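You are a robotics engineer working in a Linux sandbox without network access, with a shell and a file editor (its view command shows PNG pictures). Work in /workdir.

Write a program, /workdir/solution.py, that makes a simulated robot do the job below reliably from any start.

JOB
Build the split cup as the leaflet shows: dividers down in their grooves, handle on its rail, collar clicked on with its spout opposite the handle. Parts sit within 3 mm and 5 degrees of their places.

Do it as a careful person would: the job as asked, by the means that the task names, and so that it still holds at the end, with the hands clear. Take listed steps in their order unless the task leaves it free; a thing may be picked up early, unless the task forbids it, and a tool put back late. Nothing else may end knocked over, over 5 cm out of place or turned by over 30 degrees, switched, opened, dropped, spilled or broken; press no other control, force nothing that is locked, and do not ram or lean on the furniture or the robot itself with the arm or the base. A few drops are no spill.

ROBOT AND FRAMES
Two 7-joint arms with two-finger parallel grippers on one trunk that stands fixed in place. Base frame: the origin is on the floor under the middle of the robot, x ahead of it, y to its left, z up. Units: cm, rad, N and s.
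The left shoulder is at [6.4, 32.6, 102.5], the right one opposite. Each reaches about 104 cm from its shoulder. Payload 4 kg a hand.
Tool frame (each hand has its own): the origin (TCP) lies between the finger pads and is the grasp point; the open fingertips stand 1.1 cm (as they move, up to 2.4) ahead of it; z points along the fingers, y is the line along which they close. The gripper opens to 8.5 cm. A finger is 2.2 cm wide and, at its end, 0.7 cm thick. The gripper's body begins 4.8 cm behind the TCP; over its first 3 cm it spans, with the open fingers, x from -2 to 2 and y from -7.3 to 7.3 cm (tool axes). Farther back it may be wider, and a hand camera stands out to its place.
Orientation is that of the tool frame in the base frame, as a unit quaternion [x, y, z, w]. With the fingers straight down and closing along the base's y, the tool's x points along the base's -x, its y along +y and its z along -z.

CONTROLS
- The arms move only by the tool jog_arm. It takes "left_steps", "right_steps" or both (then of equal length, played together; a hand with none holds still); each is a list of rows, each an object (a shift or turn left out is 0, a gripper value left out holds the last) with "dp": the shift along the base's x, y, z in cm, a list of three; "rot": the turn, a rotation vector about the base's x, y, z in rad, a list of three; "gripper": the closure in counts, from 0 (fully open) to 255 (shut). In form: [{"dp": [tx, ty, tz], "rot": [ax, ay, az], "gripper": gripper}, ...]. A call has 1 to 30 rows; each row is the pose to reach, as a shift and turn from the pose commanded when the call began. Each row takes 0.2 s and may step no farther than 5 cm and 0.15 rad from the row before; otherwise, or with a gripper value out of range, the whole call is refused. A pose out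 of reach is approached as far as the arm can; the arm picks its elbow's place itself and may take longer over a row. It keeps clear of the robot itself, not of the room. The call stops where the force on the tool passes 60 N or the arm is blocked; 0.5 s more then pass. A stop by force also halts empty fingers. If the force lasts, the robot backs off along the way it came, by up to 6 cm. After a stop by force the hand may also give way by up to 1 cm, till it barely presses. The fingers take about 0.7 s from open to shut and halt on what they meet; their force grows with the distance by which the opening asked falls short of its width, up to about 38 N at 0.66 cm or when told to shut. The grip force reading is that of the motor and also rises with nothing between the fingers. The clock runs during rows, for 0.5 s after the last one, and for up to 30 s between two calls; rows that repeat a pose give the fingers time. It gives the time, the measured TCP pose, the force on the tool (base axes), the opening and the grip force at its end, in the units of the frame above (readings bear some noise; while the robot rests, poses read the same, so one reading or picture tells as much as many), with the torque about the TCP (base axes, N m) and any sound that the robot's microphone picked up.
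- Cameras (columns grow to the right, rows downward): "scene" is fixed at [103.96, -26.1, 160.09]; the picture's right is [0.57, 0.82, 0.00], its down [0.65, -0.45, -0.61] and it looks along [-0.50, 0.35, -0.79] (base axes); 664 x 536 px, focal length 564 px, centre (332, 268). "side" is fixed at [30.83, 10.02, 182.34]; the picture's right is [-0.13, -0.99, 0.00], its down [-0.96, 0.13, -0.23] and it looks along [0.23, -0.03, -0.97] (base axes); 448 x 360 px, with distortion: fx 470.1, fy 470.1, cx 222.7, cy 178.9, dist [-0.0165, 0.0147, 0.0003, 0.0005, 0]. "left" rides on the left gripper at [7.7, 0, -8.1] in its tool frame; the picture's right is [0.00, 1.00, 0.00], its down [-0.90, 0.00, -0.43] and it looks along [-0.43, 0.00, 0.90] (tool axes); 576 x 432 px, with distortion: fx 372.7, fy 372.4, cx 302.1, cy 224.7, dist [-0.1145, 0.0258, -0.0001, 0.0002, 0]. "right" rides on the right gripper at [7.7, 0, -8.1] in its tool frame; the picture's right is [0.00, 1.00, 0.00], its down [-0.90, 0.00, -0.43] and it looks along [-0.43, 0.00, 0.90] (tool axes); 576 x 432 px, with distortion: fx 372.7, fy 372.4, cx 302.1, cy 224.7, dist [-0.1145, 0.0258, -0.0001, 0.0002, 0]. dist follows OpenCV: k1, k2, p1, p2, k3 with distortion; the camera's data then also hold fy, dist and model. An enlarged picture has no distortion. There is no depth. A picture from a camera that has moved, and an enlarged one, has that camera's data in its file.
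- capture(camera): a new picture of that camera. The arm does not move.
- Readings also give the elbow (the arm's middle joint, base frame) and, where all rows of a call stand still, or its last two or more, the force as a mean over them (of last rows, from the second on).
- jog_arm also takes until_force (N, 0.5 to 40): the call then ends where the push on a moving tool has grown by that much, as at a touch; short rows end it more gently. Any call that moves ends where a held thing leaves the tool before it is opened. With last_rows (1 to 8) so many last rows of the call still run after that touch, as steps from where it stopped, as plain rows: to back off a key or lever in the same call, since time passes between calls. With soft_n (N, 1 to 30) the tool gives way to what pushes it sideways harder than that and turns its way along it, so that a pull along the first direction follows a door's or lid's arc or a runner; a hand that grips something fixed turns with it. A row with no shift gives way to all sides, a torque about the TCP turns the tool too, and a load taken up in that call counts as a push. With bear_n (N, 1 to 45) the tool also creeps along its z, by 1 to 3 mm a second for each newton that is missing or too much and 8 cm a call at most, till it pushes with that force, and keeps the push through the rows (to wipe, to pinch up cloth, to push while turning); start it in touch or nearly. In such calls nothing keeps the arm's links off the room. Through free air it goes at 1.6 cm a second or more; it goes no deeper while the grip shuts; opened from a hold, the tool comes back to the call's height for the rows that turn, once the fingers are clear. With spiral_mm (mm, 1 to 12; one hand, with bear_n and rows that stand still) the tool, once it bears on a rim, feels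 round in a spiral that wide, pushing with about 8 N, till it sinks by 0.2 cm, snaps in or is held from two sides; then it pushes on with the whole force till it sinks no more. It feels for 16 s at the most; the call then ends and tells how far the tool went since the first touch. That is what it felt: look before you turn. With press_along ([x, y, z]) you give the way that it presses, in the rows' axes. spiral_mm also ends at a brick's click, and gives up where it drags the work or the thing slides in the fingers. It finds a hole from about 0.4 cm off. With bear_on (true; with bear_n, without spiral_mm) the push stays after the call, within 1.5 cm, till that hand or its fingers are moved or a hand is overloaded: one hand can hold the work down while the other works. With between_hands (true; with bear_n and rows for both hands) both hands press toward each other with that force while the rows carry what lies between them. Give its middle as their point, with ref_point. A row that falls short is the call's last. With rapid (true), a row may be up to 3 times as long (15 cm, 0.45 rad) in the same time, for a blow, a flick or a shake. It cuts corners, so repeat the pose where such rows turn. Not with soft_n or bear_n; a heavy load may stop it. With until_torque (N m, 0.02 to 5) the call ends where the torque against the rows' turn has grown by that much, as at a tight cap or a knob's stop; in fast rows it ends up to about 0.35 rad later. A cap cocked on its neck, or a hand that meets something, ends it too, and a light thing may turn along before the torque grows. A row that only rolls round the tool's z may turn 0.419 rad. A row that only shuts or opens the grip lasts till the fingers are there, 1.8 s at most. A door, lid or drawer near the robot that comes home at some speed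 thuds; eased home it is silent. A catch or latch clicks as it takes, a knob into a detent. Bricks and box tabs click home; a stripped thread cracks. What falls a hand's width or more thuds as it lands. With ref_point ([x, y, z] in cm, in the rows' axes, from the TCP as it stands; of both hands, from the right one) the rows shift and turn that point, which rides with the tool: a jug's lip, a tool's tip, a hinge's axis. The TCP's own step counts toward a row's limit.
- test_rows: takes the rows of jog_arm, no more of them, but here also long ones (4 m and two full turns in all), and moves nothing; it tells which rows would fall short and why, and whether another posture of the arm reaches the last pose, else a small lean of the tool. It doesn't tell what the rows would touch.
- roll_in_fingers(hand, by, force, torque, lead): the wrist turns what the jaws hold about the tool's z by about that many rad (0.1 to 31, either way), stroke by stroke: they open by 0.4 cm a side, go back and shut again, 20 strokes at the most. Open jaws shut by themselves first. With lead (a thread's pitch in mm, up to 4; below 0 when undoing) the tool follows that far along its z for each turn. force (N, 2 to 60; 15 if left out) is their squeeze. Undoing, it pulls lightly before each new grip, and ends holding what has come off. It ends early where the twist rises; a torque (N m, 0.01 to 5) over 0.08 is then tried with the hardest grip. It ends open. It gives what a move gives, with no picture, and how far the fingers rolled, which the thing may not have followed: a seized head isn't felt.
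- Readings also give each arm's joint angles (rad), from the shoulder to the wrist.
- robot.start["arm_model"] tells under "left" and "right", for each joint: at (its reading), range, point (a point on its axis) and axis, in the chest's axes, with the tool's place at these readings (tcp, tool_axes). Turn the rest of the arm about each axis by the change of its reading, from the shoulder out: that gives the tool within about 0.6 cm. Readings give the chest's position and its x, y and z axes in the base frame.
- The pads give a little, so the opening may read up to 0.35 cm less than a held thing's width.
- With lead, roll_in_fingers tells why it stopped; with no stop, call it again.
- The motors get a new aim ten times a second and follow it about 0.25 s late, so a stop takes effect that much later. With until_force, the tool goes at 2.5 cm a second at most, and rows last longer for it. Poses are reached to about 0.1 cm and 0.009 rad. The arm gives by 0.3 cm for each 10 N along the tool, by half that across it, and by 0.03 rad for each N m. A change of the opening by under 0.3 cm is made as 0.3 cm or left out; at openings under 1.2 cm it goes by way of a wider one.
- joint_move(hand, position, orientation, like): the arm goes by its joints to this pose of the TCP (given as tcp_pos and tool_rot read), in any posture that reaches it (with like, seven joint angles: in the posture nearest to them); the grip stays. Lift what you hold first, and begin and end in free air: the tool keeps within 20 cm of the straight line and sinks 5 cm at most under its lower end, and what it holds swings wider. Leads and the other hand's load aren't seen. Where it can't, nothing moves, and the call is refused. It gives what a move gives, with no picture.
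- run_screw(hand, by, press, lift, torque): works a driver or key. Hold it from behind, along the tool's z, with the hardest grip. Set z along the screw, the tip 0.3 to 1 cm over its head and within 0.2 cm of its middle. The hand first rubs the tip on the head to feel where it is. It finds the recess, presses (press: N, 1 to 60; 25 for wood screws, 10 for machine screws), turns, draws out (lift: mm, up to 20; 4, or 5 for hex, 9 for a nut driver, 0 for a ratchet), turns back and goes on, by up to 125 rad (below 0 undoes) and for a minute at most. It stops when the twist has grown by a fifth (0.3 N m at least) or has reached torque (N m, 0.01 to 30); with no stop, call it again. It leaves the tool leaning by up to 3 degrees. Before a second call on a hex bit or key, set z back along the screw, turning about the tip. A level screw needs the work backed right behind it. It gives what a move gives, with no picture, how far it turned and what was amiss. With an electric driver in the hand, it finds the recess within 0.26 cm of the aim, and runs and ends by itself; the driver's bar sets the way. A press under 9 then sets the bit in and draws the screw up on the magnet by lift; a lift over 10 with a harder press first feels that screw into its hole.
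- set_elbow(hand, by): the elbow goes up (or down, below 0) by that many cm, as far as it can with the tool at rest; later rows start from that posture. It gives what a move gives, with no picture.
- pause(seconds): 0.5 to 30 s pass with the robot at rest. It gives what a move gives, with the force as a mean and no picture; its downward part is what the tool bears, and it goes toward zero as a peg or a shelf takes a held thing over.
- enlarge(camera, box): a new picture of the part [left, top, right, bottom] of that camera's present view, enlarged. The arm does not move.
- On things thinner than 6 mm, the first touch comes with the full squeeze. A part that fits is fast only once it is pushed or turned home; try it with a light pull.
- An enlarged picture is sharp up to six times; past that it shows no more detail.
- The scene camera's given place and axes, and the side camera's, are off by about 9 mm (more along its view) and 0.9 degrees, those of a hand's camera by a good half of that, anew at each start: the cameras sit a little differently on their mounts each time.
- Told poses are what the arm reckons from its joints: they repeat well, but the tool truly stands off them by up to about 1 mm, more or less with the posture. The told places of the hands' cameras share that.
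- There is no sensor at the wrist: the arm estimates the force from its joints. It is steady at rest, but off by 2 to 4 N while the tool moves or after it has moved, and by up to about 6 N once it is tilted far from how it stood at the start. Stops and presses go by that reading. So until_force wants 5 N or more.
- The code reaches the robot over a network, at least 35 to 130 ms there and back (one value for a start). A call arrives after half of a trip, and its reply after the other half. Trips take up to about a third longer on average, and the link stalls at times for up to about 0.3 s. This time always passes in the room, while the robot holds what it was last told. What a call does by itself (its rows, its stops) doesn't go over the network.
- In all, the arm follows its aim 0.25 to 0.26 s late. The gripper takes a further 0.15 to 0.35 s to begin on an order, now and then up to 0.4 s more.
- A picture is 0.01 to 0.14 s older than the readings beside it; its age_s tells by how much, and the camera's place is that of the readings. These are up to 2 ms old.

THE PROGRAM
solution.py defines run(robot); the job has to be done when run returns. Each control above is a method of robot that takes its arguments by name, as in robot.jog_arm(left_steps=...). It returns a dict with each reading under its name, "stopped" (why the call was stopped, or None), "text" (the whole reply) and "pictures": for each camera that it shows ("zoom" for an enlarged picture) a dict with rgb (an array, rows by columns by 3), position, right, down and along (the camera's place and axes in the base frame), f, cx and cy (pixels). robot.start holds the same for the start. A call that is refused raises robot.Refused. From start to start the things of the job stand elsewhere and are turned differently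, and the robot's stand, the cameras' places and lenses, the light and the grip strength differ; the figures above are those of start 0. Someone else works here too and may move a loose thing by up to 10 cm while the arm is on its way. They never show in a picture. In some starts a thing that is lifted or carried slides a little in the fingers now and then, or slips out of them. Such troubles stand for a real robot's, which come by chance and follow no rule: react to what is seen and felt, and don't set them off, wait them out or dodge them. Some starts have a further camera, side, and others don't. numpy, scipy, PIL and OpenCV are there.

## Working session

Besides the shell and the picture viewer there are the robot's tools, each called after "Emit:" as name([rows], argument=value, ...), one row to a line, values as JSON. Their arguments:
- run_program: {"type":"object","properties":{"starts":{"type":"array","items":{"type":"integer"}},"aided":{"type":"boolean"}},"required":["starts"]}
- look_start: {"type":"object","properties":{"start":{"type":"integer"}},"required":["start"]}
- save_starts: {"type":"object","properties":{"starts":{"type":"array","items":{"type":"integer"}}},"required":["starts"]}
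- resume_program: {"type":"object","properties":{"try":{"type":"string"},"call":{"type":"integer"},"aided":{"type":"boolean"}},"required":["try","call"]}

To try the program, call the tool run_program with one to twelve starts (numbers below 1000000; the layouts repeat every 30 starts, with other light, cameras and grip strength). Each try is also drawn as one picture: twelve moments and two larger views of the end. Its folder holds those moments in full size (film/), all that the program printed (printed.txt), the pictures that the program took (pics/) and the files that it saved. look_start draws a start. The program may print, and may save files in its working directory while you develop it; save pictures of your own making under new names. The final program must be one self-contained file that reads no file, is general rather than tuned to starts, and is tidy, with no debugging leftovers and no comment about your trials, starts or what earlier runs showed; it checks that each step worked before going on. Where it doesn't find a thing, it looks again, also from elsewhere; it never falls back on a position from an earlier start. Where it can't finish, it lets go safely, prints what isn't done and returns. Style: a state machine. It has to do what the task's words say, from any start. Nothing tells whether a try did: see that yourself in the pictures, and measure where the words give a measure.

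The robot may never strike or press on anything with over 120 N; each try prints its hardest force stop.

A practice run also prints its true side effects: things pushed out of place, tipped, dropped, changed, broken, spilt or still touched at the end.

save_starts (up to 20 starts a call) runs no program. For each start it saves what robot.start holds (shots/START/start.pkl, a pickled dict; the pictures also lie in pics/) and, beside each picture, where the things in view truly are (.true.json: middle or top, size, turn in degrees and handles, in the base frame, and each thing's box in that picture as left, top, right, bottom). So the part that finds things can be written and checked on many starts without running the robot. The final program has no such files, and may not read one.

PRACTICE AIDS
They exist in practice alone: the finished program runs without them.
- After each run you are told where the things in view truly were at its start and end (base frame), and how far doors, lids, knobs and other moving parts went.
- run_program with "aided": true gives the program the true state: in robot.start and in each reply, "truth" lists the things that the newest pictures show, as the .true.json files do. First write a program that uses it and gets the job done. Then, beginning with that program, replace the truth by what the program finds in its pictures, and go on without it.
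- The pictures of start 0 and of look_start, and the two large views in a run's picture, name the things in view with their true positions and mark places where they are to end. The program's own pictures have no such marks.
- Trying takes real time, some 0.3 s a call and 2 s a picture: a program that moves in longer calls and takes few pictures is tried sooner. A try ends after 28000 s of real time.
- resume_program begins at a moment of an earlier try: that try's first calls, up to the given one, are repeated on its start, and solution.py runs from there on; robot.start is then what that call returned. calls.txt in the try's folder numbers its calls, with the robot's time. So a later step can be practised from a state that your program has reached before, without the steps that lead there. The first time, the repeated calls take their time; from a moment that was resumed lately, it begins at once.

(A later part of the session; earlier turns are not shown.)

```bash
cd /workdir && cat src/f_arm.py src/g_things.py
```

```text
# ---------------------------------------------------------------- the arms

UPPER_ARM, FOREARM, WRIST_TO_TCP = 42.08, 31.44, 30.95
REACH, LEAST_BEND, MOST_BEND, MOST_ROLL = 72.8, 0.28, 1.95, 2.85
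OPEN, SHUT, FINGER_HALF = 8.52, 0.0, 1.1
BACK_OFF = 4.0


class Setback(Exception):
    """A step did not work out; the state machine looks again and tries anew."""


class NoWay(Setback):
    """No clear route leads to where an arm should go."""


class Link:
    """The robot and its latest readings."""

    def __init__(self, robot):
        self.robot = robot
        self.readings = robot.start
        self.snapped = False

    def call(self, control, **arguments):
        try:
            reply = getattr(self.robot, control)(**arguments)
        except self.robot.Refused as refusal:
            raise Setback(f"{control} was refused: {refusal}") from refusal
        if "t" in reply:
            self.readings = reply
        self.snapped |= any(line.startswith("heard") and ("snap" in line or "click" in line)
                            for line in reply["text"].splitlines())
        return reply


class Arm:
    def __init__(self, link, name):
        self.link, self.name = link, name
        start = link.robot.start
        self.side = 1 if name == "left" else -1
        self.shoulder = np.add(start["chest position"], start["arm_model"][name]["point"][1])
        self.mount = Mount()
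        self.lens = start["pictures"][name]
        self.tool_to_camera = inverse(self.frame) @ View(self.lens, self.mount).told
        self.aim = self.frame  # the pose last commanded
        self.load = self.grasp = self.in_hand = self.hold_gap = self.taken_from = None

    def reading(self, key):
        return np.array(self.link.readings[f"{self.name}_{key}"], float)

    @property
    def frame(self):
        return pose(self.reading("tcp_pos"), Rotation.from_quat(self.reading("tool_rot")).as_rotvec())

    @property
    def gap(self):
        return float(self.reading("finger_gap"))

    def bearing(self, point):
        return heading_of(point - self.shoulder)

    def limbs(self, frame):
        """Elbow, at its highest, and wrist at a tool pose."""
        wrist = apply(frame, (0, 0, -WRIST_TO_TCP))
        stretch, line = np.linalg.norm(wrist - self.shoulder), unit(wrist - self.shoulder)
        along = min((UPPER_ARM ** 2 - FOREARM ** 2 + stretch ** 2) / (2 * stretch), UPPER_ARM - 0.01)
        across = unit(UP - line * line[2]) * math.sqrt(UPPER_ARM ** 2 - along ** 2)
        return self.shoulder + line * along + across, wrist

    def hand_at(self, frames, gap=None):
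        """Spheres that cover the hand, and points on its load, at all these tool poses."""
        spheres = hand_spheres(self.gap if gap is None else gap)
        if self.load:
            outline = apply(self.in_hand, self.load.outline)
            spheres = np.vstack([spheres, np.c_[outline, np.zeros(len(outline))]])
        return np.concatenate([np.c_[apply(frame, spheres[:, :3]), spheres[:, 3]] for frame in frames])

    def limb_spheres(self, elbow, wrist):
        points = np.vstack([np.linspace(self.shoulder, elbow, 7), np.linspace(elbow, wrist, 7)])
        return np.c_[points, np.full(len(points), 6.0)]

    def posture(self, frame):
        """Wrist's distance from the shoulder, its bend and its roll (0 in mid-range) at a pose."""
        elbow, wrist = self.limbs(frame)
        forearm = unit(wrist - elbow) @ frame[:3, :3]
        return np.linalg.norm(wrist - self.shoulder), math.acos(forearm[2]), -heading_of(forearm)

    def strain(self, frame):
        """0 for an easy pose, rising to 1 at the arm's limits and beyond 1 past them."""
        stretch, bend, roll = self.posture(frame)
        return max(0.0, 1 + (stretch - REACH) / 4, 1 + (28 - stretch) / 4,
                   1 + (LEAST_BEND - bend) / 0.25, 1 + (bend - MOST_BEND) / 0.25,
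                   1 + (abs(roll) - MOST_ROLL) / 0.4)

    def within_reach(self, frame):
        """The pose, drawn level toward the shoulder as far as the arm needs."""
        while self.posture(frame)[0] > REACH - 0.3:
            frame = pose(-0.5 * toward(self.bearing(apply(frame, (0, 0, -WRIST_TO_TCP))))) @ frame
        return frame

    def legs(self, waypoints, pace):
        """The poses of each leg of a route, the hand twisting the way round that the wrist allows."""
        legs, start, roll = [], self.aim, self.side * self.reading("joint angles")[6]
        roll += wrap(self.posture(start)[2] - roll)
        for target in waypoints:
            ways = []
            for turns in (0, 1, -1):
                poses = straight(start, target, pace, turns)
                rolls = np.unwrap([self.posture(frame)[2] for frame in [start] + poses])
                ways.append((poses, roll + rolls[-1] - rolls[0]))
            poses, roll = min(ways, key=lambda way: max(abs(way[1]), math.pi))
            legs.append(poses)
            start = target
        return legs

    def rows(self, poses):
        rows, last = [], np.zeros(3)
        for frame in poses:
            turn = rotvec(frame @ inverse(self.aim))
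            last = min((turn + 2 * math.pi * k * unit(turn) for k in (0, -1, 1)),
                       key=lambda same: np.linalg.norm(same - last))
            rows.append({"dp": (frame[:3, 3] - self.aim[:3, 3]).tolist(), "rot": last.tolist()})
        return {f"{self.name}_steps": rows}

    def can_follow(self, legs):
        """Whether all poses are in reach without the wrist passing through its straight posture."""
        if not legs:
            return True
        stretches, bends, _ = zip(*map(self.posture, sum(legs, [self.aim])))
        if min(bends) < min(LEAST_BEND, bends[0], bends[-1]) - 0.05 or max(stretches) > REACH + 1.5:
            return False
        poses = [frame for leg in legs for frame in leg[::-5][::-1]]
        return "every row is in reach" in self.link.call("test_rows", **self.rows(poses[-30:]))["text"]

    def follow(self, poses, **options):
        """Runs the poses as rows. Returns whether the arm was stopped on the way."""
        for first in range(0, len(poses), 20):
            chunk = poses[first:first + 20]
            reply = self.link.call("jog_arm", **self.rows(chunk), **options)
            distance, angle = apart(self.frame, chunk[-1])
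            cut_short = reply["stopped"] or "out of reach" in reply["text"]
            adrift = not options and (distance > 0.17 or angle > 0.014)
            self.aim = self.frame if cut_short or adrift else chunk[-1]
            self.check_load()
            if cut_short:
                return bool(reply["stopped"])
        return False

    def check_load(self):
        if self.load:
            self.load.frame = self.frame @ self.in_hand
            if self.gap < self.hold_gap / 3:
                lost, self.load = self.load, None
                raise Setback(f"the {lost.name} has slipped out of the fingers")

    def go(self, poses):
        """Runs the poses through free air and makes sure that the tool is at the last one."""
        target = poses[-1]
        stopped = self.follow(poses)
        if not stopped and self.aim is not target and apart(self.frame, target)[0] < 1.5:
            stopped = self.follow(straight(self.aim, target, 1.0))
        distance, angle = apart(self.frame, target)
        if stopped or distance > 0.5 or angle > 0.04:
            raise Setback(f"the {self.name} arm did not get to {target[:3, 3].round()}")

    def move(self, target, pace=4.0):
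        self.go(straight(self.aim, target, pace))

    def feel(self, target, force, pace=0.5):
        """Moves until the push has grown by `force`. Returns whether it met something."""
        return self.follow(straight(self.aim, target, pace), until_force=force)

    def raise_elbow(self):
        sag = self.limbs(self.frame)[0][2] - self.reading("elbow")[2]
        if sag > 3:
            self.link.call("set_elbow", hand=self.name, by=float(sag))

    def unfold(self):
        position, orientation = [40, 24 * self.side, 110], [0, 1, 0, 0]
        self.link.call("joint_move", hand=self.name, position=position, orientation=orientation,
                       like=[0.2 * self.side, 0.3, -0.2, 1.4, 0.1, 1.45, 2.6])
        self.aim = tool_down(position, 0)

    def grip(self, gap):
        counts = round(np.interp(gap, (0, 0.56, 1.85, 5.24, OPEN), (255, 240, 200, 100, 0)))
        self.link.call("jog_arm", **{f"{self.name}_steps": [{"gripper": counts}] * 3})

    def back_off(self):
        self.move(self.within_reach(self.aim @ shift(z=-BACK_OFF)), pace=1.5)

    def release(self):
        self.load = None
        self.grip(self.gap + 1.0)
        self.back_off()

    def box_round(self, points):
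        """The part of the camera's view, in its pixels, that holds these points."""
        local = apply(inverse(self.frame @ self.tool_to_camera @ self.mount.error), points)
        flat = np.clip(local[:, :2] / np.maximum(local[:, 2:], 1.0), -1, 1)
        squared = (flat ** 2).sum(1, keepdims=True)
        k1, k2 = self.lens.get("dist", (0, 0))[:2]
        pixels = self.lens["f"] * flat * (1 + k1 * squared + k2 * squared ** 2)
        pixels += (self.lens["cx"], self.lens["cy"])
        full = np.array(self.lens["rgb"].shape[1::-1], float)
        low, high = np.clip(pixels.min(0), 0, full), np.clip(pixels.max(0), 0, full)
        size = full * np.clip(((high - low) / full).max(), 1 / 6, 1)
        corner = np.clip((low + high - size) / 2, 0, full - size)
        return [int(v) for v in (*corner, *(corner + size))]

    def picture(self, points=None):
        """An enlarged picture of these points, or of the whole view."""
        height, width = self.lens["rgb"].shape[:2]
        box = [0, 0, width, height] if points is None else self.box_round(points)
        return self.link.call("enlarge", camera=self.name, box=box)["pictures"]["zoom"]


# ---------------------------------------------------------------- the things of the job

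@dataclass(eq=False)
class Grasp:
    """A tool pose in a thing's frame; `held` is that pose once the fingers have squared it."""

    frame: np.ndarray
    held: np.ndarray
    width: float
    opening: float
    cost: float


def grasps_at(point, closing, approach, width, opening, depth, pitches, leans=(0,), cost=0.0):
    """Grasps whose fingertips go `depth` past the point, pitched about the closing line."""
    result = []
    for flip, pitch, lean in itertools.product((1, -1), pitches, leans):
        y, z = flip * np.array(closing, float), np.array(approach, float)
        pad = pose(point, rotvec(np.c_[np.cross(y, z), y, z]))
        tool = spin(y=rad(pitch)) @ shift(z=depth - fingertip(width))
        result.append(Grasp(pad @ spin(x=rad(lean)) @ tool, pad @ tool, width, opening,
                            cost + (pitch / 20) ** 2 + (lean / 4) ** 2))
    return result


@dataclass(eq=False)
class Thing:
    name: str
    tint: str
    shape: Shape
    grasps: list
    seat: np.ndarray = None  # its place in the cup's frame; the cup's own is on the table
    entry: float = 0.0  # how far above its seat it first meets the cup
    standoff: float = 0.0  # how far it keeps off the cup's wall on the way there
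    drop: float = 0.0  # how far above its seat the fingers have to let go of it
    twins: tuple = (np.eye(4),)  # the turns that leave it looking the same
    lies: tuple = (np.eye(4),)  # the ways in which it can rest, standing first
    pinches: list = ()  # grasps that lift it when it lies flat, to hand it to the other hand
    frame: np.ndarray = None  # where it was last seen
    seated: bool = False

    def __post_init__(self):
        corners = self.shape.corners()
        self.model = [Edges(self.shape)]
        self.middle = (corners.min(0) + corners.max(0)) / 2
        self.box = np.array(list(itertools.product(*zip(corners.min(0), corners.max(0)))))
        self.outline = self.shape.points[::max(1, len(self.shape.points) // 60)]

    @property
    def centre(self):
        return apply(self.frame, self.middle)

    def resting(self, turned, z):
        """The pose, turned like this, that is centred on the origin and rests at height z."""
        x, y, _ = apply(turned, self.middle)
        return shift(-x, -y, z - apply(turned, self.shape.corners())[:, 2].min()) @ turned

    def turn_between(self, a, b):
        return min(np.linalg.norm(rotvec(inverse(a) @ b @ twin)) for twin in self.twins)


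def make_cup():
    grasps = []
    for angle in (90, 75, 105, -90, -75, -105):
        out = toward(rad(angle))
        grasps += grasps_at(out * (CUP_INNER + CUP_OUTER) / 2 + UP * (CUP_HEIGHT - 1), out, -UP, 0.4, 1.5, 1.3,
                            (0, 12, -12, 24, -24), cost=abs(abs(angle) - 90) / 30)
    return Thing("cup", "white", cup_shape(), grasps)


def make_divider(colour, side):
    tab, width = UP * (DIVIDER_HEIGHT - 1.1), DIVIDER_WIDTHS[colour]
    grasps = grasps_at(tab, (0, 1, 0), -UP, 2 * DIVIDER_HALF, 2.0, 1.2, (0, 10, -10, 20, -20))
    grasps += grasps_at(tab, (1, 0, 0), -UP, 2 * TAB_HALF, 4.2, 1.1, (0, 8, -8, 16, -16, 24, -24), cost=1.5)
    pinches = []
    for face, z, pitch in itertools.product((1, -1), (1.8, 3.5, 5.2), (0, 10, -10, 20, -20, 30, -30)):
        point = (0, face * (DIVIDER_HALF + FINGER_HALF * math.sin(rad(abs(pitch)))), z)
        pinches += grasps_at(point, (1, 0, 0), (0, -face, 0), width, min(width + 0.9, OPEN), 0.0,
                             (pitch,), cost=abs(z - 3.5) / 3 + abs(pitch) / 5)
    lies = [spin(x=rad(tilt)) for tilt in (0, 90, 25, 50, 72, 108)]
    lies += [spin(x=rad(90)) @ spin(z=rad(roll)) for roll in (20, -20)]
    return Thing(f"{colour} divider", colour, divider_shape(colour), grasps,
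                 seat=shift(y=side * GROOVES[colour], z=CUP_FLOOR), entry=CUP_HEIGHT - CUP_FLOOR,
                 twins=(np.eye(4), spin(z=math.pi)), lies=tuple(lies), pinches=pinches)


def make_handle():
    grasps = grasps_at((2.3, 0, 3.9), (0, 1, 0), -UP, 1.6, 3.4, 1.3,
                       (0, 10, -10, 20, -20, 30, -30, 45, -45), (0, 5, -5, 10, -10))
    grasps += grasps_at((1.65, 0, 3.8), (1, 0, 0), -UP, 4.2, 6.0, 1.0, (0, 15, -15, 30, -30), cost=1)
    grasps += grasps_at((0.1, 0, 4.2), (0, 1, 0), -UP, 2.08, 3.6, 0.8, (45, -45), cost=2)
    for side, slant in itertools.product((1, -1), (25, 35, 45, 55, 65)):
        approach = np.array([0, -side * math.sin(rad(slant)), -math.cos(rad(slant))])
        grasps += grasps_at((1.65, 0, 3.0) - approach * 0.9, (1, 0, 0), approach, 4.2, 5.6, 0.6, (0,),
                            cost=2 + abs(slant - 45) / 20)
    over = shift(z=HANDLE_HEIGHT) @ spin(x=math.pi)
    return Thing("handle", "purple", handle_shape(), grasps, seat=shift(RAIL_X, 0, RAIL_FOOT),
                 entry=RAIL_TOP - RAIL_FOOT, standoff=0.3, twins=(np.eye(4), over),
                 lies=(np.eye(4), spin(x=rad(90)), spin(y=rad(90)), spin(y=rad(-90))))


def make_collar():
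    grasps = []
    for angle in (180, 160, 200, 140, 220, 120, 240, 60, 300):
        out = toward(rad(angle))
        for pitch in (0, 10, -10, 20, -20):
            point = out * 4.4 + UP * (1.4 + FINGER_HALF * math.sin(rad(abs(pitch))))
            grasps += grasps_at(point, out, -UP, 0.9, 2.2, 0.8, (pitch,), cost=abs(angle - 180) / 60)
    return Thing("collar", "grey", collar_shape(), grasps, entry=COLLAR_SKIRT, drop=0.55,
                 seat=shift(z=CUP_HEIGHT - COLLAR_SKIRT) @ spin(z=math.pi))


def collar_presses(angle):
    """Poses of the shut hand, leaning outward, with its tips on the collar's wall at this angle."""
    touch = toward(angle) * COLLAR_OUTER + UP * COLLAR_HEIGHT
    return [(tool_down(touch, angle + math.pi, rad(lean)) @ spin(x=rad(tilt))
             @ shift(y=-0.65 * np.sign(tilt), z=-fingertip(SHUT)), ((lean - 18) / 10) ** 2 + (tilt / 15) ** 2)
            for lean in (13, 18, 25) for tilt in (0, 10, -10, 20, -20, 30, -30)]
```

```bash
cd /workdir && cat src/h_bench.py; cat dev/tail.py dev/inject.py dev/build.sh dev/ed.py
```

```text
# ---------------------------------------------------------------- the bench: what stands where

BOARD_THICKNESS, LEAFLET_HEIGHT = 0.9, 29.0
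SLOT_TOP, SLOT_HALF, LIFT = 3.3, (2.7, 1.4), 3.8
TABLE_HEIGHTS = range(68, 85)
SEATED_SPREAD = (0.1, 0.1, 0.1, 1e-4, 1e-4, 1e-4)
SIGHT = np.array([-math.sin(rad(21)), 0.0, math.cos(rad(21))])


class Bench:
    """The table and all on it, and moves and viewpoints that keep clear of them."""

    def __init__(self, link):
        self.link = link
        self.arms = [Arm(link, "left"), Arm(link, "right")]
        self.cup, self.handle, self.collar = make_cup(), make_handle(), make_collar()
        self.dividers = [make_divider(colour, side) for colour in GROOVES for side in (1, -1)]
        self.parts = self.dividers + [self.handle, self.collar]
        self.table = max(TABLE_HEIGHTS)
        self.edge = self.leaflet = self.grid = self.wood = None
        self.slots = []  # the poses of the blocks in which the dividers stand at first

    def other(self, arm):
        return self.arms[arm is self.arms[0]]

    def bodies(self, but=()):
        things = [t for t in [self.cup] + self.parts if t.frame is not None and t not in but]
        return [(thing.shape, thing.frame) for thing in things]

    def set_cup(self, frame):
        self.cup.frame = frame
        for part in self.parts:
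            if part.seated:
                part.frame = frame @ part.seat

    def cup_model(self, *groups):
        """These groups of the cup's edges, each for itself, and the parts that sit on it."""
        return ([Edges(self.cup.shape, (group,)) for group in groups]
                + [Edges(part.shape, None, part.seat) for part in self.parts if part.seated])

    def fit_cup(self, views, guess, groups, spread, spans, **options):
        """Fits the cup, with the parts that sit on it, and keeps the result as its pose."""
        self.set_cup(guess)
        self.block(views, self.bodies())
        frame, agreement = fit(self.cup_model(*groups), views, guess, spread, spans, **options)
        self.set_cup(frame)
        self.block(views, self.bodies())
        return frame, agreement

    def shows_seated(self, views, part):
        """Whether the pictures show the part in its place on the cup."""
        seat = self.cup.frame @ part.seat
        frame, agreement = fit(part.model, views, seat, SEATED_SPREAD, (0.3, 0.15, 0.1))
        note("check", part.name, round(agreement, 2), mdesc(inverse(seat) @ frame), off(part, frame))
        aside, above = np.split((inverse(seat) @ frame)[:3, 3], [2])
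        return agreement > 0.5 and np.linalg.norm(aside) < 0.25 and abs(above[0]) < 0.3

    def floor(self, points):
        """The height of the table, or of a board or slot block on it, under each point."""
        if self.wood is None:
            return self.table + BOARD_THICKNESS
        cells = np.round((points[:, :2] - self.grid.low) / self.grid.cell).astype(int)
        cells = np.clip(cells, 0, self.grid.size - 1)
        heights = BOARD_THICKNESS * self.wood[cells[:, 0], cells[:, 1]]
        for slot in self.slots:
            heights[(np.abs(apply(inverse(slot), points)[:, :2]) < SLOT_HALF).all(1)] = SLOT_TOP
        return self.table + heights

    def room(self, points, but=()):
        """How far each point is from the leaflet, what lies behind it, and all things."""
        room = np.full(len(points), np.inf)
        if self.leaflet:
            normal, offset = self.leaflet
            room = np.maximum(points @ normal + offset, points[:, 2] - self.table - LEAFLET_HEIGHT)
        for shape, frame in self.bodies(but):
            local = apply(inverse(frame), points)
            near = np.linalg.norm(local, axis=1) < 24
            if near.any():
                room[near] = np.minimum(room[near], shape.distance(local[near]))
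        return room

    def clearances(self, arm, frames, gap=None, but=()):
        """The least room that the hand and its load have at these poses: to things, and under them."""
        spheres = arm.hand_at(frames, gap)
        points, radii = spheres[:, :3], spheres[:, 3]
        return ((self.room(points, (arm.load, *but)) - radii).min(),
                (points[:, 2] - self.floor(points) - radii).min())

    def clearance(self, arm, frames, gap=None, but=()):
        return min(self.clearances(arm, frames, gap, but))

    def separation(self, arm, frames, gap=None):
        """The least room between the arms at these poses: at either hand, and from limb to limb."""
        other = self.other(arm)
        hand = arm.hand_at(frames, gap)
        limbs = np.concatenate([arm.limb_spheres(*arm.limbs(frame)) for frame in frames])
        their_hand = other.hand_at([other.frame])
        their_limbs = other.limb_spheres(other.reading("elbow"), other.limbs(other.frame)[1])
        return (min(room_between(hand, their_hand), room_between(hand, their_limbs),
                    room_between(limbs, their_hand)), room_between(limbs, their_limbs))

    def raised(self, arm, frame, height):
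        """The pose, lifted to at least this height over the table and kept within reach."""
        return arm.within_reach(shift(z=max(0, self.table + height - frame[2, 3])) @ frame)

    def low_routes(self, arm, target):
        """Routes that keep a load low, and away from the table's edge, for most of the way."""
        def risk(route):
            points = np.array([frame[:3, 3] for frame in route])
            x, _, z = ((points[1:] + points[:-1]) / 2).T
            weights = 1 + np.maximum(0, z - lower[2, 3]) / 3 + np.maximum(0, self.edge + 12 - x) / 4
            return np.linalg.norm(np.diff(points, axis=0), axis=1) @ weights

        lower, upper = sorted((arm.aim, target), key=lambda frame: frame[2, 3])
        routes, way = [[lower, upper]], lower[:3, 3] - upper[:3, 3]
        for lane, turn, distance, over in itertools.product(
                (0, 4.2, -4.2), (0, 25, -25, 50, -50), (8, 11, 14), (0, 3)):
            beside = toward(heading_of(way) + rad(turn)) * min(distance, np.linalg.norm(way[:2]))
            top, foot = pose(beside + UP * over) @ upper, pose(beside + UP * way[2]) @ upper
            along = [lower, shift(x=lane) @ lower, pose(foot[:3, 3], rotvec(lower))]
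            routes += [[*along, *turned, top, shift(z=over) @ upper, upper] for turned in ([foot], [])]
        return [route[1:] if upper is target else route[-2::-1] for route in sorted(routes, key=risk)]

    def routes(self, arm, target):
        """Lists of waypoints that may lead to the target, the best first."""
        ends = (arm.aim, target)
        yield from self.low_routes(arm, target) if arm.load else [[target]]
        for height in (16, 20, 26, 32)[not arm.load:]:
            high = [self.raised(arm, frame, height) for frame in ends]
            yield [*high, target]
            upright = [arm.within_reach(tool_down(frame[:3, 3], heading_of(-frame[:3, 0]))) for frame in high]
            yield [high[0], *upright, high[1], target]
        for drawn in (0.8, 0.6):
            between = (arm.aim[:3, 3] + target[:3, 3]) / 2
            between = arm.shoulder + (between - arm.shoulder) * drawn
            between[2] = self.table + 30
            turns = [tool_down(between, heading_of(-frame[:3, 0])) for frame in ends]
            yield [self.raised(arm, arm.aim, 26), *turns, self.raised(arm, target, 26), target]

    def find_way(self, arm, target):
        """The legs of the first route that is clear and in reach, or None."""
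        def margins(frames):
            return np.array([*self.clearances(arm, frames), self.separation(arm, frames)[0]])

        needed = np.minimum(margins([arm.frame]) - 0.2,
                            np.clip(margins([target]) - 0.2, (-0.2, -0.2, 0.5), (2, 2, 3)))
        for route in self.routes(arm, target):
            route = [b for a, b in itertools.pairwise([arm.aim, *route]) if max(apart(a, b)) > 0.01]
            legs = arm.legs(route, pace=2.0 if arm.load else 4.0)
            if all((margins(leg) > needed).all() for leg in arm.legs(route, pace=1.5)) and arm.can_follow(legs):
                if arm.load: note("route", [(f[:3, 3] - (self.edge, 0, self.table)).round(1).tolist() for f in [arm.aim] + route])
                return legs
        return None

    def travel(self, arm, target):
        arm.raise_elbow()
        legs = self.find_way(arm, target)
        if legs is None and not arm.load and self.is_parked(self.other(arm)):
            note("untangle", arm.name, arm.reading("joint angles"))
            self.lift_clear(arm, 32)
            if self.clearance(arm, [arm.frame]) > 10:
                arm.unfold()
                legs = self.find_way(arm, target)
        if legs is None:
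            raise NoWay(f"no clear way for the {arm.name} arm to {target[:3, 3].round()}")
        for leg in legs:
            arm.go(leg)

    def lift_clear(self, arm, height):
        """Takes the hand straight up out of the work, to this height over the table."""
        if arm.aim[2, 3] < self.table + height:
            arm.follow(straight(arm.aim, self.raised(arm, arm.aim, height), 1.5))

    def lift_both(self, height):
        """Moves both hands up, or down, together. Returns whether they were stopped."""
        targets = [shift(z=height) @ arm.aim for arm in self.arms]
        left, right = (arm.rows([target]) for arm, target in zip(self.arms, targets))
        stopped = self.link.call("jog_arm", **left, **right, until_force=30)["stopped"]
        for arm, target in zip(self.arms, targets):
            arm.aim = arm.frame if stopped else target
        return bool(stopped)

    def lift_height(self, thing, frame):
        """How far the thing has to rise from this pose to come free of a slot or the cup."""
        if thing is self.cup:
            return 1.5
        local = apply(inverse(self.cup.frame) @ frame, thing.outline)
        on_cup = np.hypot(local[:, 0], local[:, 1]).min() < RAIL_X
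        return max(LIFT, on_cup * (CUP_HEIGHT + 1 - local[:, 2].min()))

    def holding_over(self, arm, frame):
        """The tool pose at which the load hangs just free over this pose."""
        return shift(z=self.lift_height(arm.load, frame)) @ frame @ inverse(arm.in_hand)

    def parking(self, arm):
        """Where the arm waits: out at its side, or with a load over the place it came from."""
        if arm.load:
            return self.holding_over(arm, arm.taken_from)
        return tool_down((36, 46 * arm.side, 108), rad(70) * arm.side)

    def is_parked(self, arm):
        return apart(arm.aim, self.parking(arm))[0] < 1

    def park(self, arm):
        if not self.is_parked(arm):
            self.lift_clear(arm, self.holding_over(arm, arm.load.frame)[2, 3] - self.table if arm.load else 17)
            self.travel(arm, self.parking(arm))

    def make_way(self, arm):
        """Parks the other arm; if this one bars its way out, this one goes first."""
        other = self.other(arm)
        if not self.is_parked(other) and self.find_way(other, self.parking(other)) is None:
            with contextlib.suppress(Setback):
                self.park(arm)
        self.park(other)

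    def withdraw(self):
        """Parks both arms, the one that is deeper in the work last."""
        deeper = min(self.arms, key=lambda arm: self.clearance(arm, [arm.frame]))
        self.make_way(deeper)
        self.park(deeper)

    def viewpoints(self, arm, points, heading, pitch, distance, but):
        """Clear tool poses, the nearest to the wish first, from which the camera sees the points."""
        other, middle = self.other(arm), points.mean(0)
        bodies = self.bodies(but) + [(hand_shape(other.gap), other.frame)]
        wishes = itertools.product(range(-180, 180, 15), range(-40, 41, 10), (0, 4, 8, 14, -4))
        for turn, tip, farther in sorted(
                wishes, key=lambda w: (w[0] / 35) ** 2 + (w[1] / 18) ** 2 + (w[2] / 7) ** 2):
            frame = tool_down((0, 0, 0), heading + rad(turn), np.clip(pitch + rad(tip), -0.7, 0.9))
            eye = middle - frame[:3, :3] @ SIGHT * (distance + farther)
            frame[:3, 3] = eye - frame[:3, :3] @ arm.tool_to_camera[:3, 3]
            if (arm.strain(frame) < 0.8 and self.clearance(arm, [frame]) > 2.5
                    and min(self.separation(arm, [frame])) > 3.5 and in_sight(eye, points, bodies).mean() > 0.7):
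                yield frame

    def face(self, arm, points, heading, pitch, distance, but):
        """Takes the camera to a view of the points; the things in `but` may hide some of them."""
        for frame in itertools.islice(self.viewpoints(arm, points, heading, pitch, distance, but), 0, 25, 6):
            with contextlib.suppress(NoWay):
                return self.travel(arm, frame)
        raise Setback(f"the {arm.name} camera has no view of {points.mean(0).round()}")

    def view(self, arm, points=None):
        """A picture from where the arm is, of these points or of all in its sight."""
        hands = [(hand_shape(a.gap), a.frame) for a in (arm, self.other(arm))]
        return View(arm.picture(points), arm.mount, hands + self.bodies())

    def block(self, views, bodies):
        """Tells the views which bodies, besides the hands, may hide things."""
        for view in views:
            view.blockers = view.blockers[:2] + bodies

    def look(self, arm, thing, heading, pitch, distance, margin=1.5):
        """Takes the camera to a view of the thing and returns its picture."""
        points = apply(thing.frame, thing.outline)
        whole = [thing] + [part for part in self.parts if part.seated and thing is self.cup]
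        self.face(arm, points, heading, pitch, distance, but=whole)
        return self.view(arm, surround(points, margin))

    def level_spots(self, radius, but=(), on_wood=False):
        """Points with this much level top round them, and how far each is from other things."""
        spots = []
        for area, z in ((~self.wood, 0), (self.wood, BOARD_THICKNESS))[:1 + on_wood]:
            inner = ndimage.distance_transform_edt(np.pad(area, 1))[1:-1, 1:-1] * self.grid.cell
            keep = (inner > radius)[::2, ::2]
            spots.append(np.c_[self.grid.x[::2, ::2][keep], self.grid.y[::2, ::2][keep],
                               np.full(keep.sum(), self.table + z)])
        spots = np.vstack(spots)
        return spots, self.room(spots + UP * 2, but)


def room_between(a, b):
    """The least gap between two sets of spheres."""
    return (cdist(a[:, :3], b[:, :3]) - a[:, 3:] - b[:, 3]).min()


def surround(points, margin):
    return np.concatenate([points + margin * step for step in np.r_[np.eye(3), -np.eye(3)]])




# ======================= development only =======================
import pickle as _pickle, time as _time, traceback as _tb
np.set_printoptions(suppress=True, precision=2, linewidth=170)
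def desc(T): return f"{T[:3,3].round(2)} yaw {math.degrees(heading_of(T[:3,0])):.1f} tilt {math.degrees(angle_between(T[:3,2],UP)):.1f}"
def mdesc(T): return f"t {T[:3,3].round(2)} r {np.degrees(rotvec(T)).round(2)}"
class _Rec:
    def __init__(s, robot):
        s.r = robot; s.Refused = robot.Refused; s.start = robot.start; s.log = []; s.n = 0; s.truth = {}; s.pics = 0
        s.see(robot.start)
    def see(s, r):
        for t in r.get('truth') or []:
            s.truth.setdefault(t['name'], [])
        for n in {t['name'] for t in r.get('truth') or []}: s.truth[n] = [t for t in r['truth'] if t['name'] == n]
    def __getattr__(s, name):
        def f(**kw):
            s.n += 1
            try: r = getattr(s.r, name)(**kw)
            except s.r.Refused as e:
                s.log.append((name, kw, str(e))); raise
            s.see(r)
            s.log.append((name, kw, {**r, 'pictures': {k: {a: b for a, b in v.items() if a != 'rgb'} for k, v in r.get('pictures', {}).items()}}))
            odd = [l for l in r['text'].split('\n') if not l.startswith(('left_', 'right_', 'chest', 't:', 'taken')) and 'joints allow' not in l and 'times; it has' not in l and 'every row is in' not in l and 'changed by as much as was asked' not in l]
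            if odd: note('   !', name, [o[:150] for o in odd])
            return r
        return f
_REC = None
_LINES = []
_ECHO = False
_print = print
def print(*a):
    if not _ECHO: _LINES.append('>> ' + ' '.join(map(str, a)))
    _print(*a)
def note(*a):
    _LINES.append(' '.join(map(str, (f'[{_REC.n}]' if _REC else '', *a))).replace('np.float64', ''))
    if _ECHO: print(_LINES[-1])
def off(thing, frame):
    name = {'cup': 'white split cup', 'teal divider': 'wide teal divider', 'pink divider': 'narrow pink divider', 'handle': 'purple cup handle', 'collar': 'grey spout collar'}[thing.name]
    T = _REC.truth.get(name) if _REC else None
    if not T: return ''
    c = apply(frame, thing.middle); t = min(T, key=lambda t: np.linalg.norm(c - t['centre']))
    dy = (math.degrees(heading_of(frame[:3, 0])) - t.get('yaw', 0) + (0 if thing.name == 'collar' else 180)) % 360 - 180
    if 'div' in thing.name: dy = (dy + 90) % 180 - 90
    return f"<off {(c - t['centre']).round(2)} {dy:.1f} true tilt {t.get('tilt')}>"
_run = run
def run(robot):
    global _REC, _ECHO
    _ECHO = type(robot).__name__ == 'Replay'
    _REC = _Rec(robot); t = _time.process_time()
    try: _run(_REC)
    finally:
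        print('cpu', round(_time.process_time() - t))
        if not _ECHO:
            _pickle.dump((robot.start, _REC.log), open('rec.pkl', 'wb')); open('notes.txt', 'w').write('\n'.join(_LINES) + '\n')


# dev only: the hand is opened once in the middle of a carry, to practise finding a dropped part
_go = Arm.go
_drop = {}
def _go_drop(self, poses):
    if not _drop:
        seed = int(abs(self.link.robot.start['left_tcp_pos'][0] * 100 + self.link.robot.start['right_tcp_pos'][1] * 1000))
        r = np.random.default_rng(seed)
        _drop.update(name=r.choice(['teal divider', 'teal divider', 'pink divider', 'pink divider', 'handle', 'collar']), rows=int(r.integers(8, 24)), done=False)
        note('INJECT', dict(_drop))
    if self.load and self.load.name == _drop['name'] and not _drop['done']:
        if _drop['rows'] < len(poses):
            _drop['done'] = True
            k = _drop['rows']
            rows = self.rows(poses[:k + 3])
            for row in rows[f'{self.name}_steps'][max(0, k - 1):]:
                row['gripper'] = int(np.interp(self.hold_gap + 1.0, (0, 0.56, 1.85, 5.24, OPEN), (255, 240, 200, 100, 0)))
            self.link.call('jog_arm', **rows)
            self.aim = self.frame
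            note('INJECTED at', desc(self.frame @ self.in_hand))
            self.grip(SHUT)
            self.check_load()
            return self.move(poses[-1], 2.0)
        _drop['rows'] -= len(poses)
    return _go(self, poses)
Arm.go = _go_drop
#!/bin/bash
# dev/build.sh [extra files]: development build with recorder
cd /workdir; cat src/[a-z]_*.py "$@" dev/tail.py > solution.py; python3 -m py_compile solution.py && rm -rf __pycache__
def sub(p,old,new,cnt=1):
    p='/workdir/src/'+p if '/' not in p else p
    s=open(p).read(); assert s.count(old)>=1,(p,old); open(p,'w').write(s.replace(old,new) if cnt==0 else s.replace(old,new,cnt))
def between(p,a,b,new):
    p='/workdir/src/'+p if '/' not in p else p
    s=open(p).read(); i=s.index(a); j=s.index(b,i) if b else len(s); open(p,'w').write(s[:i]+new+s[j:])
```

```bash
cd /workdir && sed -n 1,330p src/i_job.py
```

```text
# ---------------------------------------------------------------- the job

SURVEY_POSES = ((45, 0, 114, 0), (56, 14, 112, 0), (50, 30, 114, 15))  # x, y outward, z, heading
CUP_VIEWS = ((30, 25, 34), (70, 5, 28), (115, 15, 25), (170, -25, 22), (220, 0, 23),
             (270, 10, 21), (315, 28, 28))  # heading from the bearing, pitch, distance
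PART_VIEWS = ((28, 27), (60, 2), (125, 10), (-35, 15))  # heading from the part's face, pitch
RAIL_HEADING = rad(-115)
ABOVE, HOVER, PINCH_DEPTH, MOST_SLIDE = 3.0, 0.5, 1.2, 2.0
TOUCH = 7.0
PROBES = ((0, 0), (0, 0.13), (0, -0.13), (0.11, 0), (-0.11, 0), (0, 0.25), (0, -0.25))
FINE, NEAR, WIDE = (0.2, 0.1), (0.4, 0.2, 0.1), (1.5, 0.8, 0.4, 0.2, 0.1)
HELD_GUESSES = ((0, 0, FINE), (0, 0, NEAR), (0.6, 0, NEAR), (1.2, 0, NEAR), (0, 0, WIDE),  # sunk, swung
                *((sunk, swung, WIDE) for sunk in (0.5, 1.7, 3) for swung in (0, 18, -18)))
PRESS_STEP, PRESS_DEPTH = 0.2, 3.0
HELD_SPREAD = (0.6, 0.05, 0.6, 0.015, 0.2, 0.015)
SLID = (0.5, 0.5, 0.08, 1e-4, 1e-4, 1e-4)
NUDGED = (0.15, 0.15, 0.08, 1e-4, 1e-4, 0.02)
LOOSE = (0.2, 0.2, 0.2, 0.02, 0.02, 0.02)
FIXED = (0.01, 0.01, 0.01, 1e-4, 1e-4, 1e-4)
MOST_SETBACKS = 12


class Goal(NamedTuple):
    """A pose to take a thing to, and how awkward it is to go on from there."""

    frame: np.ndarray
    twin: np.ndarray = None  # how the thing is turned in its seat; None if this is not its seat
    cost: float = 0.0


class Plan(NamedTuple):
    """Which arm takes a thing by which grasp, and where to."""

    arm: Arm
    grasp: Grasp
    goal: Goal
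    cost: float


def cheapest(plans):
    return min((plan for plan in plans if plan and plan.cost < math.inf),
               key=lambda plan: plan.cost, default=None)


class Job:
    """The state machine: each state is a method that returns the next one."""

    def __init__(self, robot):
        self.link = Link(robot)
        self.bench = Bench(self.link)
        self.cup = self.bench.cup
        self.overview = []
        self.calibrated = []
        self.thing = self.plan = None
        self.views = []
        self.surveys = 0

    def run(self):
        state, setbacks = self.unfold, 0
        while state:
            note("STATE", state.__name__, self.thing and self.thing.name, "t", self.link.readings["t"])
            try:
                state = state()
            except (Setback, ValueError, IndexError) as setback:
                note("" if isinstance(setback, Setback) else "CRASH " + _tb.format_exc())
                setbacks += 1
                print(f"setback in {state.__name__}: {setback}")
                state = self.recover if setbacks < MOST_SETBACKS else self.give_up

    # ---- getting to know the bench

    def unfold(self):
        for arm in self.bench.arms:
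            arm.unfold()
        return self.survey

    def survey(self):
        """Takes wide pictures from high up and finds the leaflet, the cup and the parts."""
        bench, views = self.bench, []
        aside = np.array([2, -3, 1]) * (self.surveys % 3)
        self.surveys += 1
        for arm in [arm for arm in bench.arms if not arm.load]:
            bench.make_way(arm)
            arm.grip(OPEN)
            for *place, heading in SURVEY_POSES:
                place = (place + aside) * (1, arm.side, 1)
                bench.travel(arm, tool_down(place, rad(heading) * arm.side, rad(13)))
                views.append(bench.view(arm))
        bench.leaflet = bench.leaflet or find_leaflet(
            [(a, b) for a, b in itertools.pairwise(views) if a.mount is b.mount])
        if bench.leaflet is None:
            raise Setback("the leaflet was not found")
        bench.set_cup(self.find_cup(views))
        if not self.calibrated:
            bench.table = self.cup.frame[2, 3]
        self.overview = views if len(views) > len(SURVEY_POSES) else []
        if self.overview:
            self.map_bench()
        return self.measure_cup

    def find_cup(self, views):
        """Roughly where the cup stands, told by its rim or by the collar that covers it."""
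        bench, collar = self.bench, self.bench.collar
        if self.thing is collar and not self.holders():
            score, frame = search(collar.shape, collar.tint, [shift(z=bench.table) @ collar.seat], views, bench.grid)[0]
            collar.seated = score > 0.58
            note("collar on cup", score, desc(frame), off(collar, frame))
            if collar.seated:
                return frame @ inverse(collar.seat)
        tables = np.array([bench.table] if self.calibrated else TABLE_HEIGHTS)
        grid = Grid((35, -50), (self.leaflet_foot(tables.mean()), 50), 0.2)
        score, rim = find_rim(views, grid, tables + CUP_HEIGHT)
        note("rim", score, rim)
        if score < 0.2:
            raise Setback("the cup was not found")
        turn = 0 if self.cup.frame is None else heading_of(self.cup.frame[:3, 0])
        return pose(rim - UP * CUP_HEIGHT, (0, 0, turn))

    def leaflet_foot(self, z):
        normal, offset = self.bench.leaflet
        return -(offset + normal[2] * z) / normal[0]

    def map_bench(self):
        """Finds the table's edge, the boards and, roughly, the loose parts in the overview."""
        bench, views = self.bench, self.overview
        foot = self.leaflet_foot(bench.table)
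        bench.edge = find_table_edge(views, Grid((foot - 35, -25), (foot - 12, 35), 0.4), bench.table)
        grid = bench.grid = Grid((bench.edge, -60), (foot, 60), 0.5)
        masks = [tint_mask(view, "wood").astype(np.float32) for view in views]
        wood = grid.blend(views, masks, bench.table + BOARD_THICKNESS, doubt=0.1) > 0.35
        bench.wood = fill_boards(wood)
        for tint in dict.fromkeys(part.tint for part in bench.parts):
            loose = [part for part in bench.parts if part.tint == tint and not part.seated]
            allowed, frames = np.hypot(grid.x - self.cup.frame[0, 3], grid.y - self.cup.frame[1, 3]) > 5, []
            for part in loose:
                rests = [part.resting(way, bench.table + 0.6) for way in part.lies]
                score, frame = search(part.shape, tint, rests, views, grid, allowed)[0]
                x, y, _ = apply(frame, part.middle)
                allowed = allowed & (np.hypot(grid.x - x, grid.y - y) > 5)
                frames += [frame] * (score > 0.42)
                note("coarse", part.name, round(score, 2), desc(frame), off(part, frame))
            for part, frame in itertools.zip_longest(loose, sorted(frames, key=lambda f: f[0, 3])):
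                part.frame = frame
        if self.thing not in bench.parts:
            bench.slots = [pose(part.frame[:3, 3], UP * heading_of(part.frame[:3, 0]))
                           for part in bench.dividers if part.frame is not None]
        note("table", bench.table, "edge", bench.edge, "foot", foot)

    def measure_cup(self):
        """Measures the cup from close by and, the first time for a hand, how its camera sits."""
        bench, cup = self.bench, self.cup
        arm = min((arm for arm in bench.arms if not arm.load),
                  key=lambda a: (cup.seated and a in self.calibrated, np.linalg.norm(cup.centre - a.shoulder)))
        mount = None if arm in self.calibrated else arm.mount
        bench.make_way(arm)
        views, frame = [], cup.frame
        rim = [Edges(bench.collar.shape, (RING,), bench.collar.seat) if bench.collar.seated
               else Edges(cup.shape, (RIM,))]
        for heading, pitch, distance in CUP_VIEWS if mount else CUP_VIEWS[:3]:
            heading = arm.bearing(cup.centre) + arm.side * rad(heading)
            views.append(bench.look(arm, cup, heading, rad(pitch), distance))
            bench.block(views, [])
            if mount:
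                centre_on_rim(views[-1], frame)
            frame, _ = fit(rim, views, frame, UNTURNED, (0.6, 0.4, 0.2), mount=mount)
            agreement = fit(rim, views[-1:], frame, SLID, (0.2, 0.1))[1]
            note("view", round(agreement, 2), desc(frame), mdesc(arm.mount.error))
            if agreement < 0.5:
                if mount:
                    mount.error = np.eye(4)
                raise Setback("the cup is not where it was")
            bench.set_cup(frame)
        bench.block(views, [(cup.shape, frame)])
        turned = best_turn(bench.cup_model(RIBS, RAIL), frame, views)
        turned, _ = best_fit([bench.fit_cup(views, turned @ spin(z=turn), (RIM, RIBS), UPRIGHT, (0.15,))
                              for turn in (0, 0.05, -0.05)])
        frame, agreement = bench.fit_cup(views, turned, (RIM, RIBS), UPRIGHT, (0.15, 0.1), mount=mount)
        note("mount", arm.name, mdesc(arm.mount.error), round(agreement, 2), desc(frame), off(cup, frame))
        if mount:
            bench.table = frame[2, 3]
            self.calibrated.append(arm)
        if cup.seated and not any(part.seated for part in bench.parts):
            cup.seated = apart(frame, cup.seat)[0] < 3
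        if self.overview:
            if self.thing in bench.parts:
                self.settle(self.thing, views)
            self.map_bench()
            self.overview = []
        return self.choose

    def settle(self, part, views):
        """Tells from the pictures whether the part sits in its place."""
        clicked = part is self.bench.collar and self.link.snapped
        part.seated = self.bench.shows_seated(views, part) or clicked
        self.bench.set_cup(self.cup.frame)

    # ---- deciding what comes next

    def choose(self):
        bench = self.bench
        if self.holders():
            return self.carry
        if not self.cup.seated:
            self.thing = self.cup
            return self.plan_cup
        if len(self.calibrated) < 2:
            return self.measure_cup
        self.thing = next((part for part in bench.parts if not part.seated), bench.collar)
        if not self.thing.seated:
            return self.locate
        return self.finish if self.link.snapped else self.press

    def plan_cup(self):
        """Picks a bare spot that both arms reach well, with the rail toward the robot."""
        bench = self.bench
        spots, room = bench.level_spots(6.5, but=(self.cup,))
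        if len(spots) == 0:
            raise Setback("there is no free spot for the cup")
        reach = np.max([np.linalg.norm(spots - arm.shoulder, axis=1) for arm in bench.arms], 0)
        self.cup.seat = pose(spots[np.argmin(reach + 2 * np.maximum(0, 12 - room))], (0, 0, RAIL_HEADING))
        self.plan = self.best_plan(self.cup, self.calibrated, [Goal(self.cup.seat)], rise=1.5)
        if self.plan is None:
            raise Setback("the cup is out of reach")
        self.views = []
        return self.pick

    def locate(self):
        """Measures the part from close by and plans how to take it."""
        bench, part = self.bench, self.thing
        if part.frame is None:
            raise Setback(f"the {part.name} was not found")
        arm = min(bench.arms, key=lambda a: np.linalg.norm(part.centre - a.shoulder))
        bench.make_way(arm)
        bearing, self.views = arm.bearing(part.centre), []
        face = wrap(2 * (heading_of(part.frame[:3, 1]) - bearing)) / 2
        for turn, pitch in PART_VIEWS:
            heading = bearing + np.clip(face, -0.4, 0.4) + arm.side * rad(turn)
            self.views = self.views[-1:] + [bench.look(arm, part, heading, rad(pitch), 26, margin=3)]
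            if len(self.views) == 2 and self.measure_loose(part):
                break
        else:
            raise Setback(f"the {part.name} is not where it was")
        restage = self.plan_hand_over if part.pinches else self.plan_standing
        self.plan = self.plan_seating(part, bench.arms) or restage(part)
        if self.plan is None:
            raise Setback(f"the {part.name} cannot be taken as it lies")
        return self.pick

    def measure_loose(self, part):
        """Fits the part to the latest close views. Returns whether they show it."""
        bench, views, centre = self.bench, self.views, part.centre
        rests = [part.resting(way, bench.table + z) for way in part.lies for z in (0, 0.45, 0.9)]
        guesses = []
        for _, frame in search(part.shape, part.tint, rests, views, Grid(centre - 3, centre + 3, 0.2)):
            if len(guesses) < 10 and all(part.turn_between(frame, g) > rad(20) for g in guesses):
                guesses.append(frame)
        if part is bench.collar:
            tilts = [np.eye(4)] + [pose(UP * 0.4, rad(10) * toward(rad(way))) for way in range(0, 360, 60)]
            ring, _ = best_fit([fit([Edges(part.shape, (RING,))], views, guesses[0] @ tilt, TILTED,
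                                    (1.0, 0.7, 0.4, 0.2)) for tilt in tilts])
            guesses = [best_turn([Edges(part.shape, (SPOUT,))], ring, views, blur=2.5)]
        fits = []
        for guess in guesses:
            fits += [fit(part.model, views, guess, FREE, wide + (0.6, 0.4, 0.2, 0.1)) for wide in ((), (1.0,))]
            if best_fit(fits)[1] > 0.8:
                break
        frame, agreement = best_fit(fits)
        note("loose", part.name, [round(f[1], 2) for f in fits], desc(frame), off(part, frame))
        if agreement > 0.6:
            part.frame = max((frame @ twin for twin in part.twins), key=lambda twin: twin[2, 2])
        return agreement > 0.6

    def effort(self, arm, thing, frames, opening):
        """How awkward these tool poses are; infinite if one is out of reach or not clear."""
        strain = max(arm.strain(frame) for frame in frames)
        if strain > 1:
            return math.inf
        room = self.bench.clearance(arm, frames, opening, but=(thing,))
        return 4 * strain ** 2 + max(0, 0.6 - room) if room > 0.05 else math.inf

    def best_plan(self, thing, arms, goals, rise, source=None, grasps=None):
        """The easiest way to take the thing from the source to one of the goals, or None."""
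        bench, best = self.bench, None
        source = thing.frame if source is None else source
        lift = shift(z=bench.lift_height(thing, source))
        for arm, grasp in itertools.product(arms, grasps or thing.grasps):
            take = source @ grasp.frame
            ends = [(goal, [shift(z=z) @ goal.frame @ grasp.held for z in (0, rise)]) for goal in goals]
            ends = [(goal, poses) for goal, poses in ends
                    if poses[0][2, 2] < -0.3 and max(map(arm.strain, poses)) <= 1]
            if take[2, 2] > -0.3 or not ends:
                continue
            approach = [take, take @ shift(z=-BACK_OFF)]
            if bench.other(arm).load and bench.separation(arm, approach, grasp.opening)[0] < 0.3:
                continue
            cost = grasp.cost + self.effort(arm, thing, [*approach, lift @ take], grasp.opening)
            if cost < (best.cost if best else math.inf):
                best = cheapest([best] + [
                    Plan(arm, grasp, goal, cost + goal.cost + self.effort(arm, thing, poses, grasp.width))
                    for goal, poses in ends])
        return best

    def plan_seating(self, part, arms, source=None):
        seats = [Goal(self.cup.frame @ shift(z=part.drop) @ part.seat @ twin, twin) for twin in part.twins]
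        return self.best_plan(part, arms, seats, part.entry + ABOVE, source)

    def stages(self, part, arms, frames):
        """As goals, those of the poses from which one of these arms can take the part to its seat."""
        plans = [self.plan_seating(part, arms, frame) for frame in frames]
        return [Goal(frame, cost=plan.cost) for frame, plan in zip(frames, plans) if plan]

    def free_spots(self, part):
        """A few level spots near the part, in reach and with room round them, the best first."""
        bench = self.bench
        spots, room = bench.level_spots(np.ptp(part.box[:, 0]) / 2 + 2, but=(part,), on_wood=True)
        reach = np.max([np.linalg.norm(spots - arm.shoulder, axis=1) for arm in bench.arms], 0)
        worth = reach + np.linalg.norm(spots - part.centre, axis=1) + 3 * np.maximum(0, 11 - room)
        return spots[np.argsort(worth)][:60:12]

    def plan_standing(self, part):
        """A plan to stand the part on a free spot from which it can be taken to its seat."""
        arms, lying = self.bench.arms, part.frame
        for x, y, z in self.free_spots(part):
            goals = self.stages(part, arms, [shift(x, y) @ part.resting(spin(z=rad(turn)), z)
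                                             for turn in range(0, 360, 30)])
            plans = [self.best_plan(part, arms, goals, ABOVE, lying @ twin) for twin in part.twins]
            for twin, plan in zip(part.twins, plans):
                if plan and plan is cheapest(plans):
                    part.frame = lying @ twin
                    return plan
```

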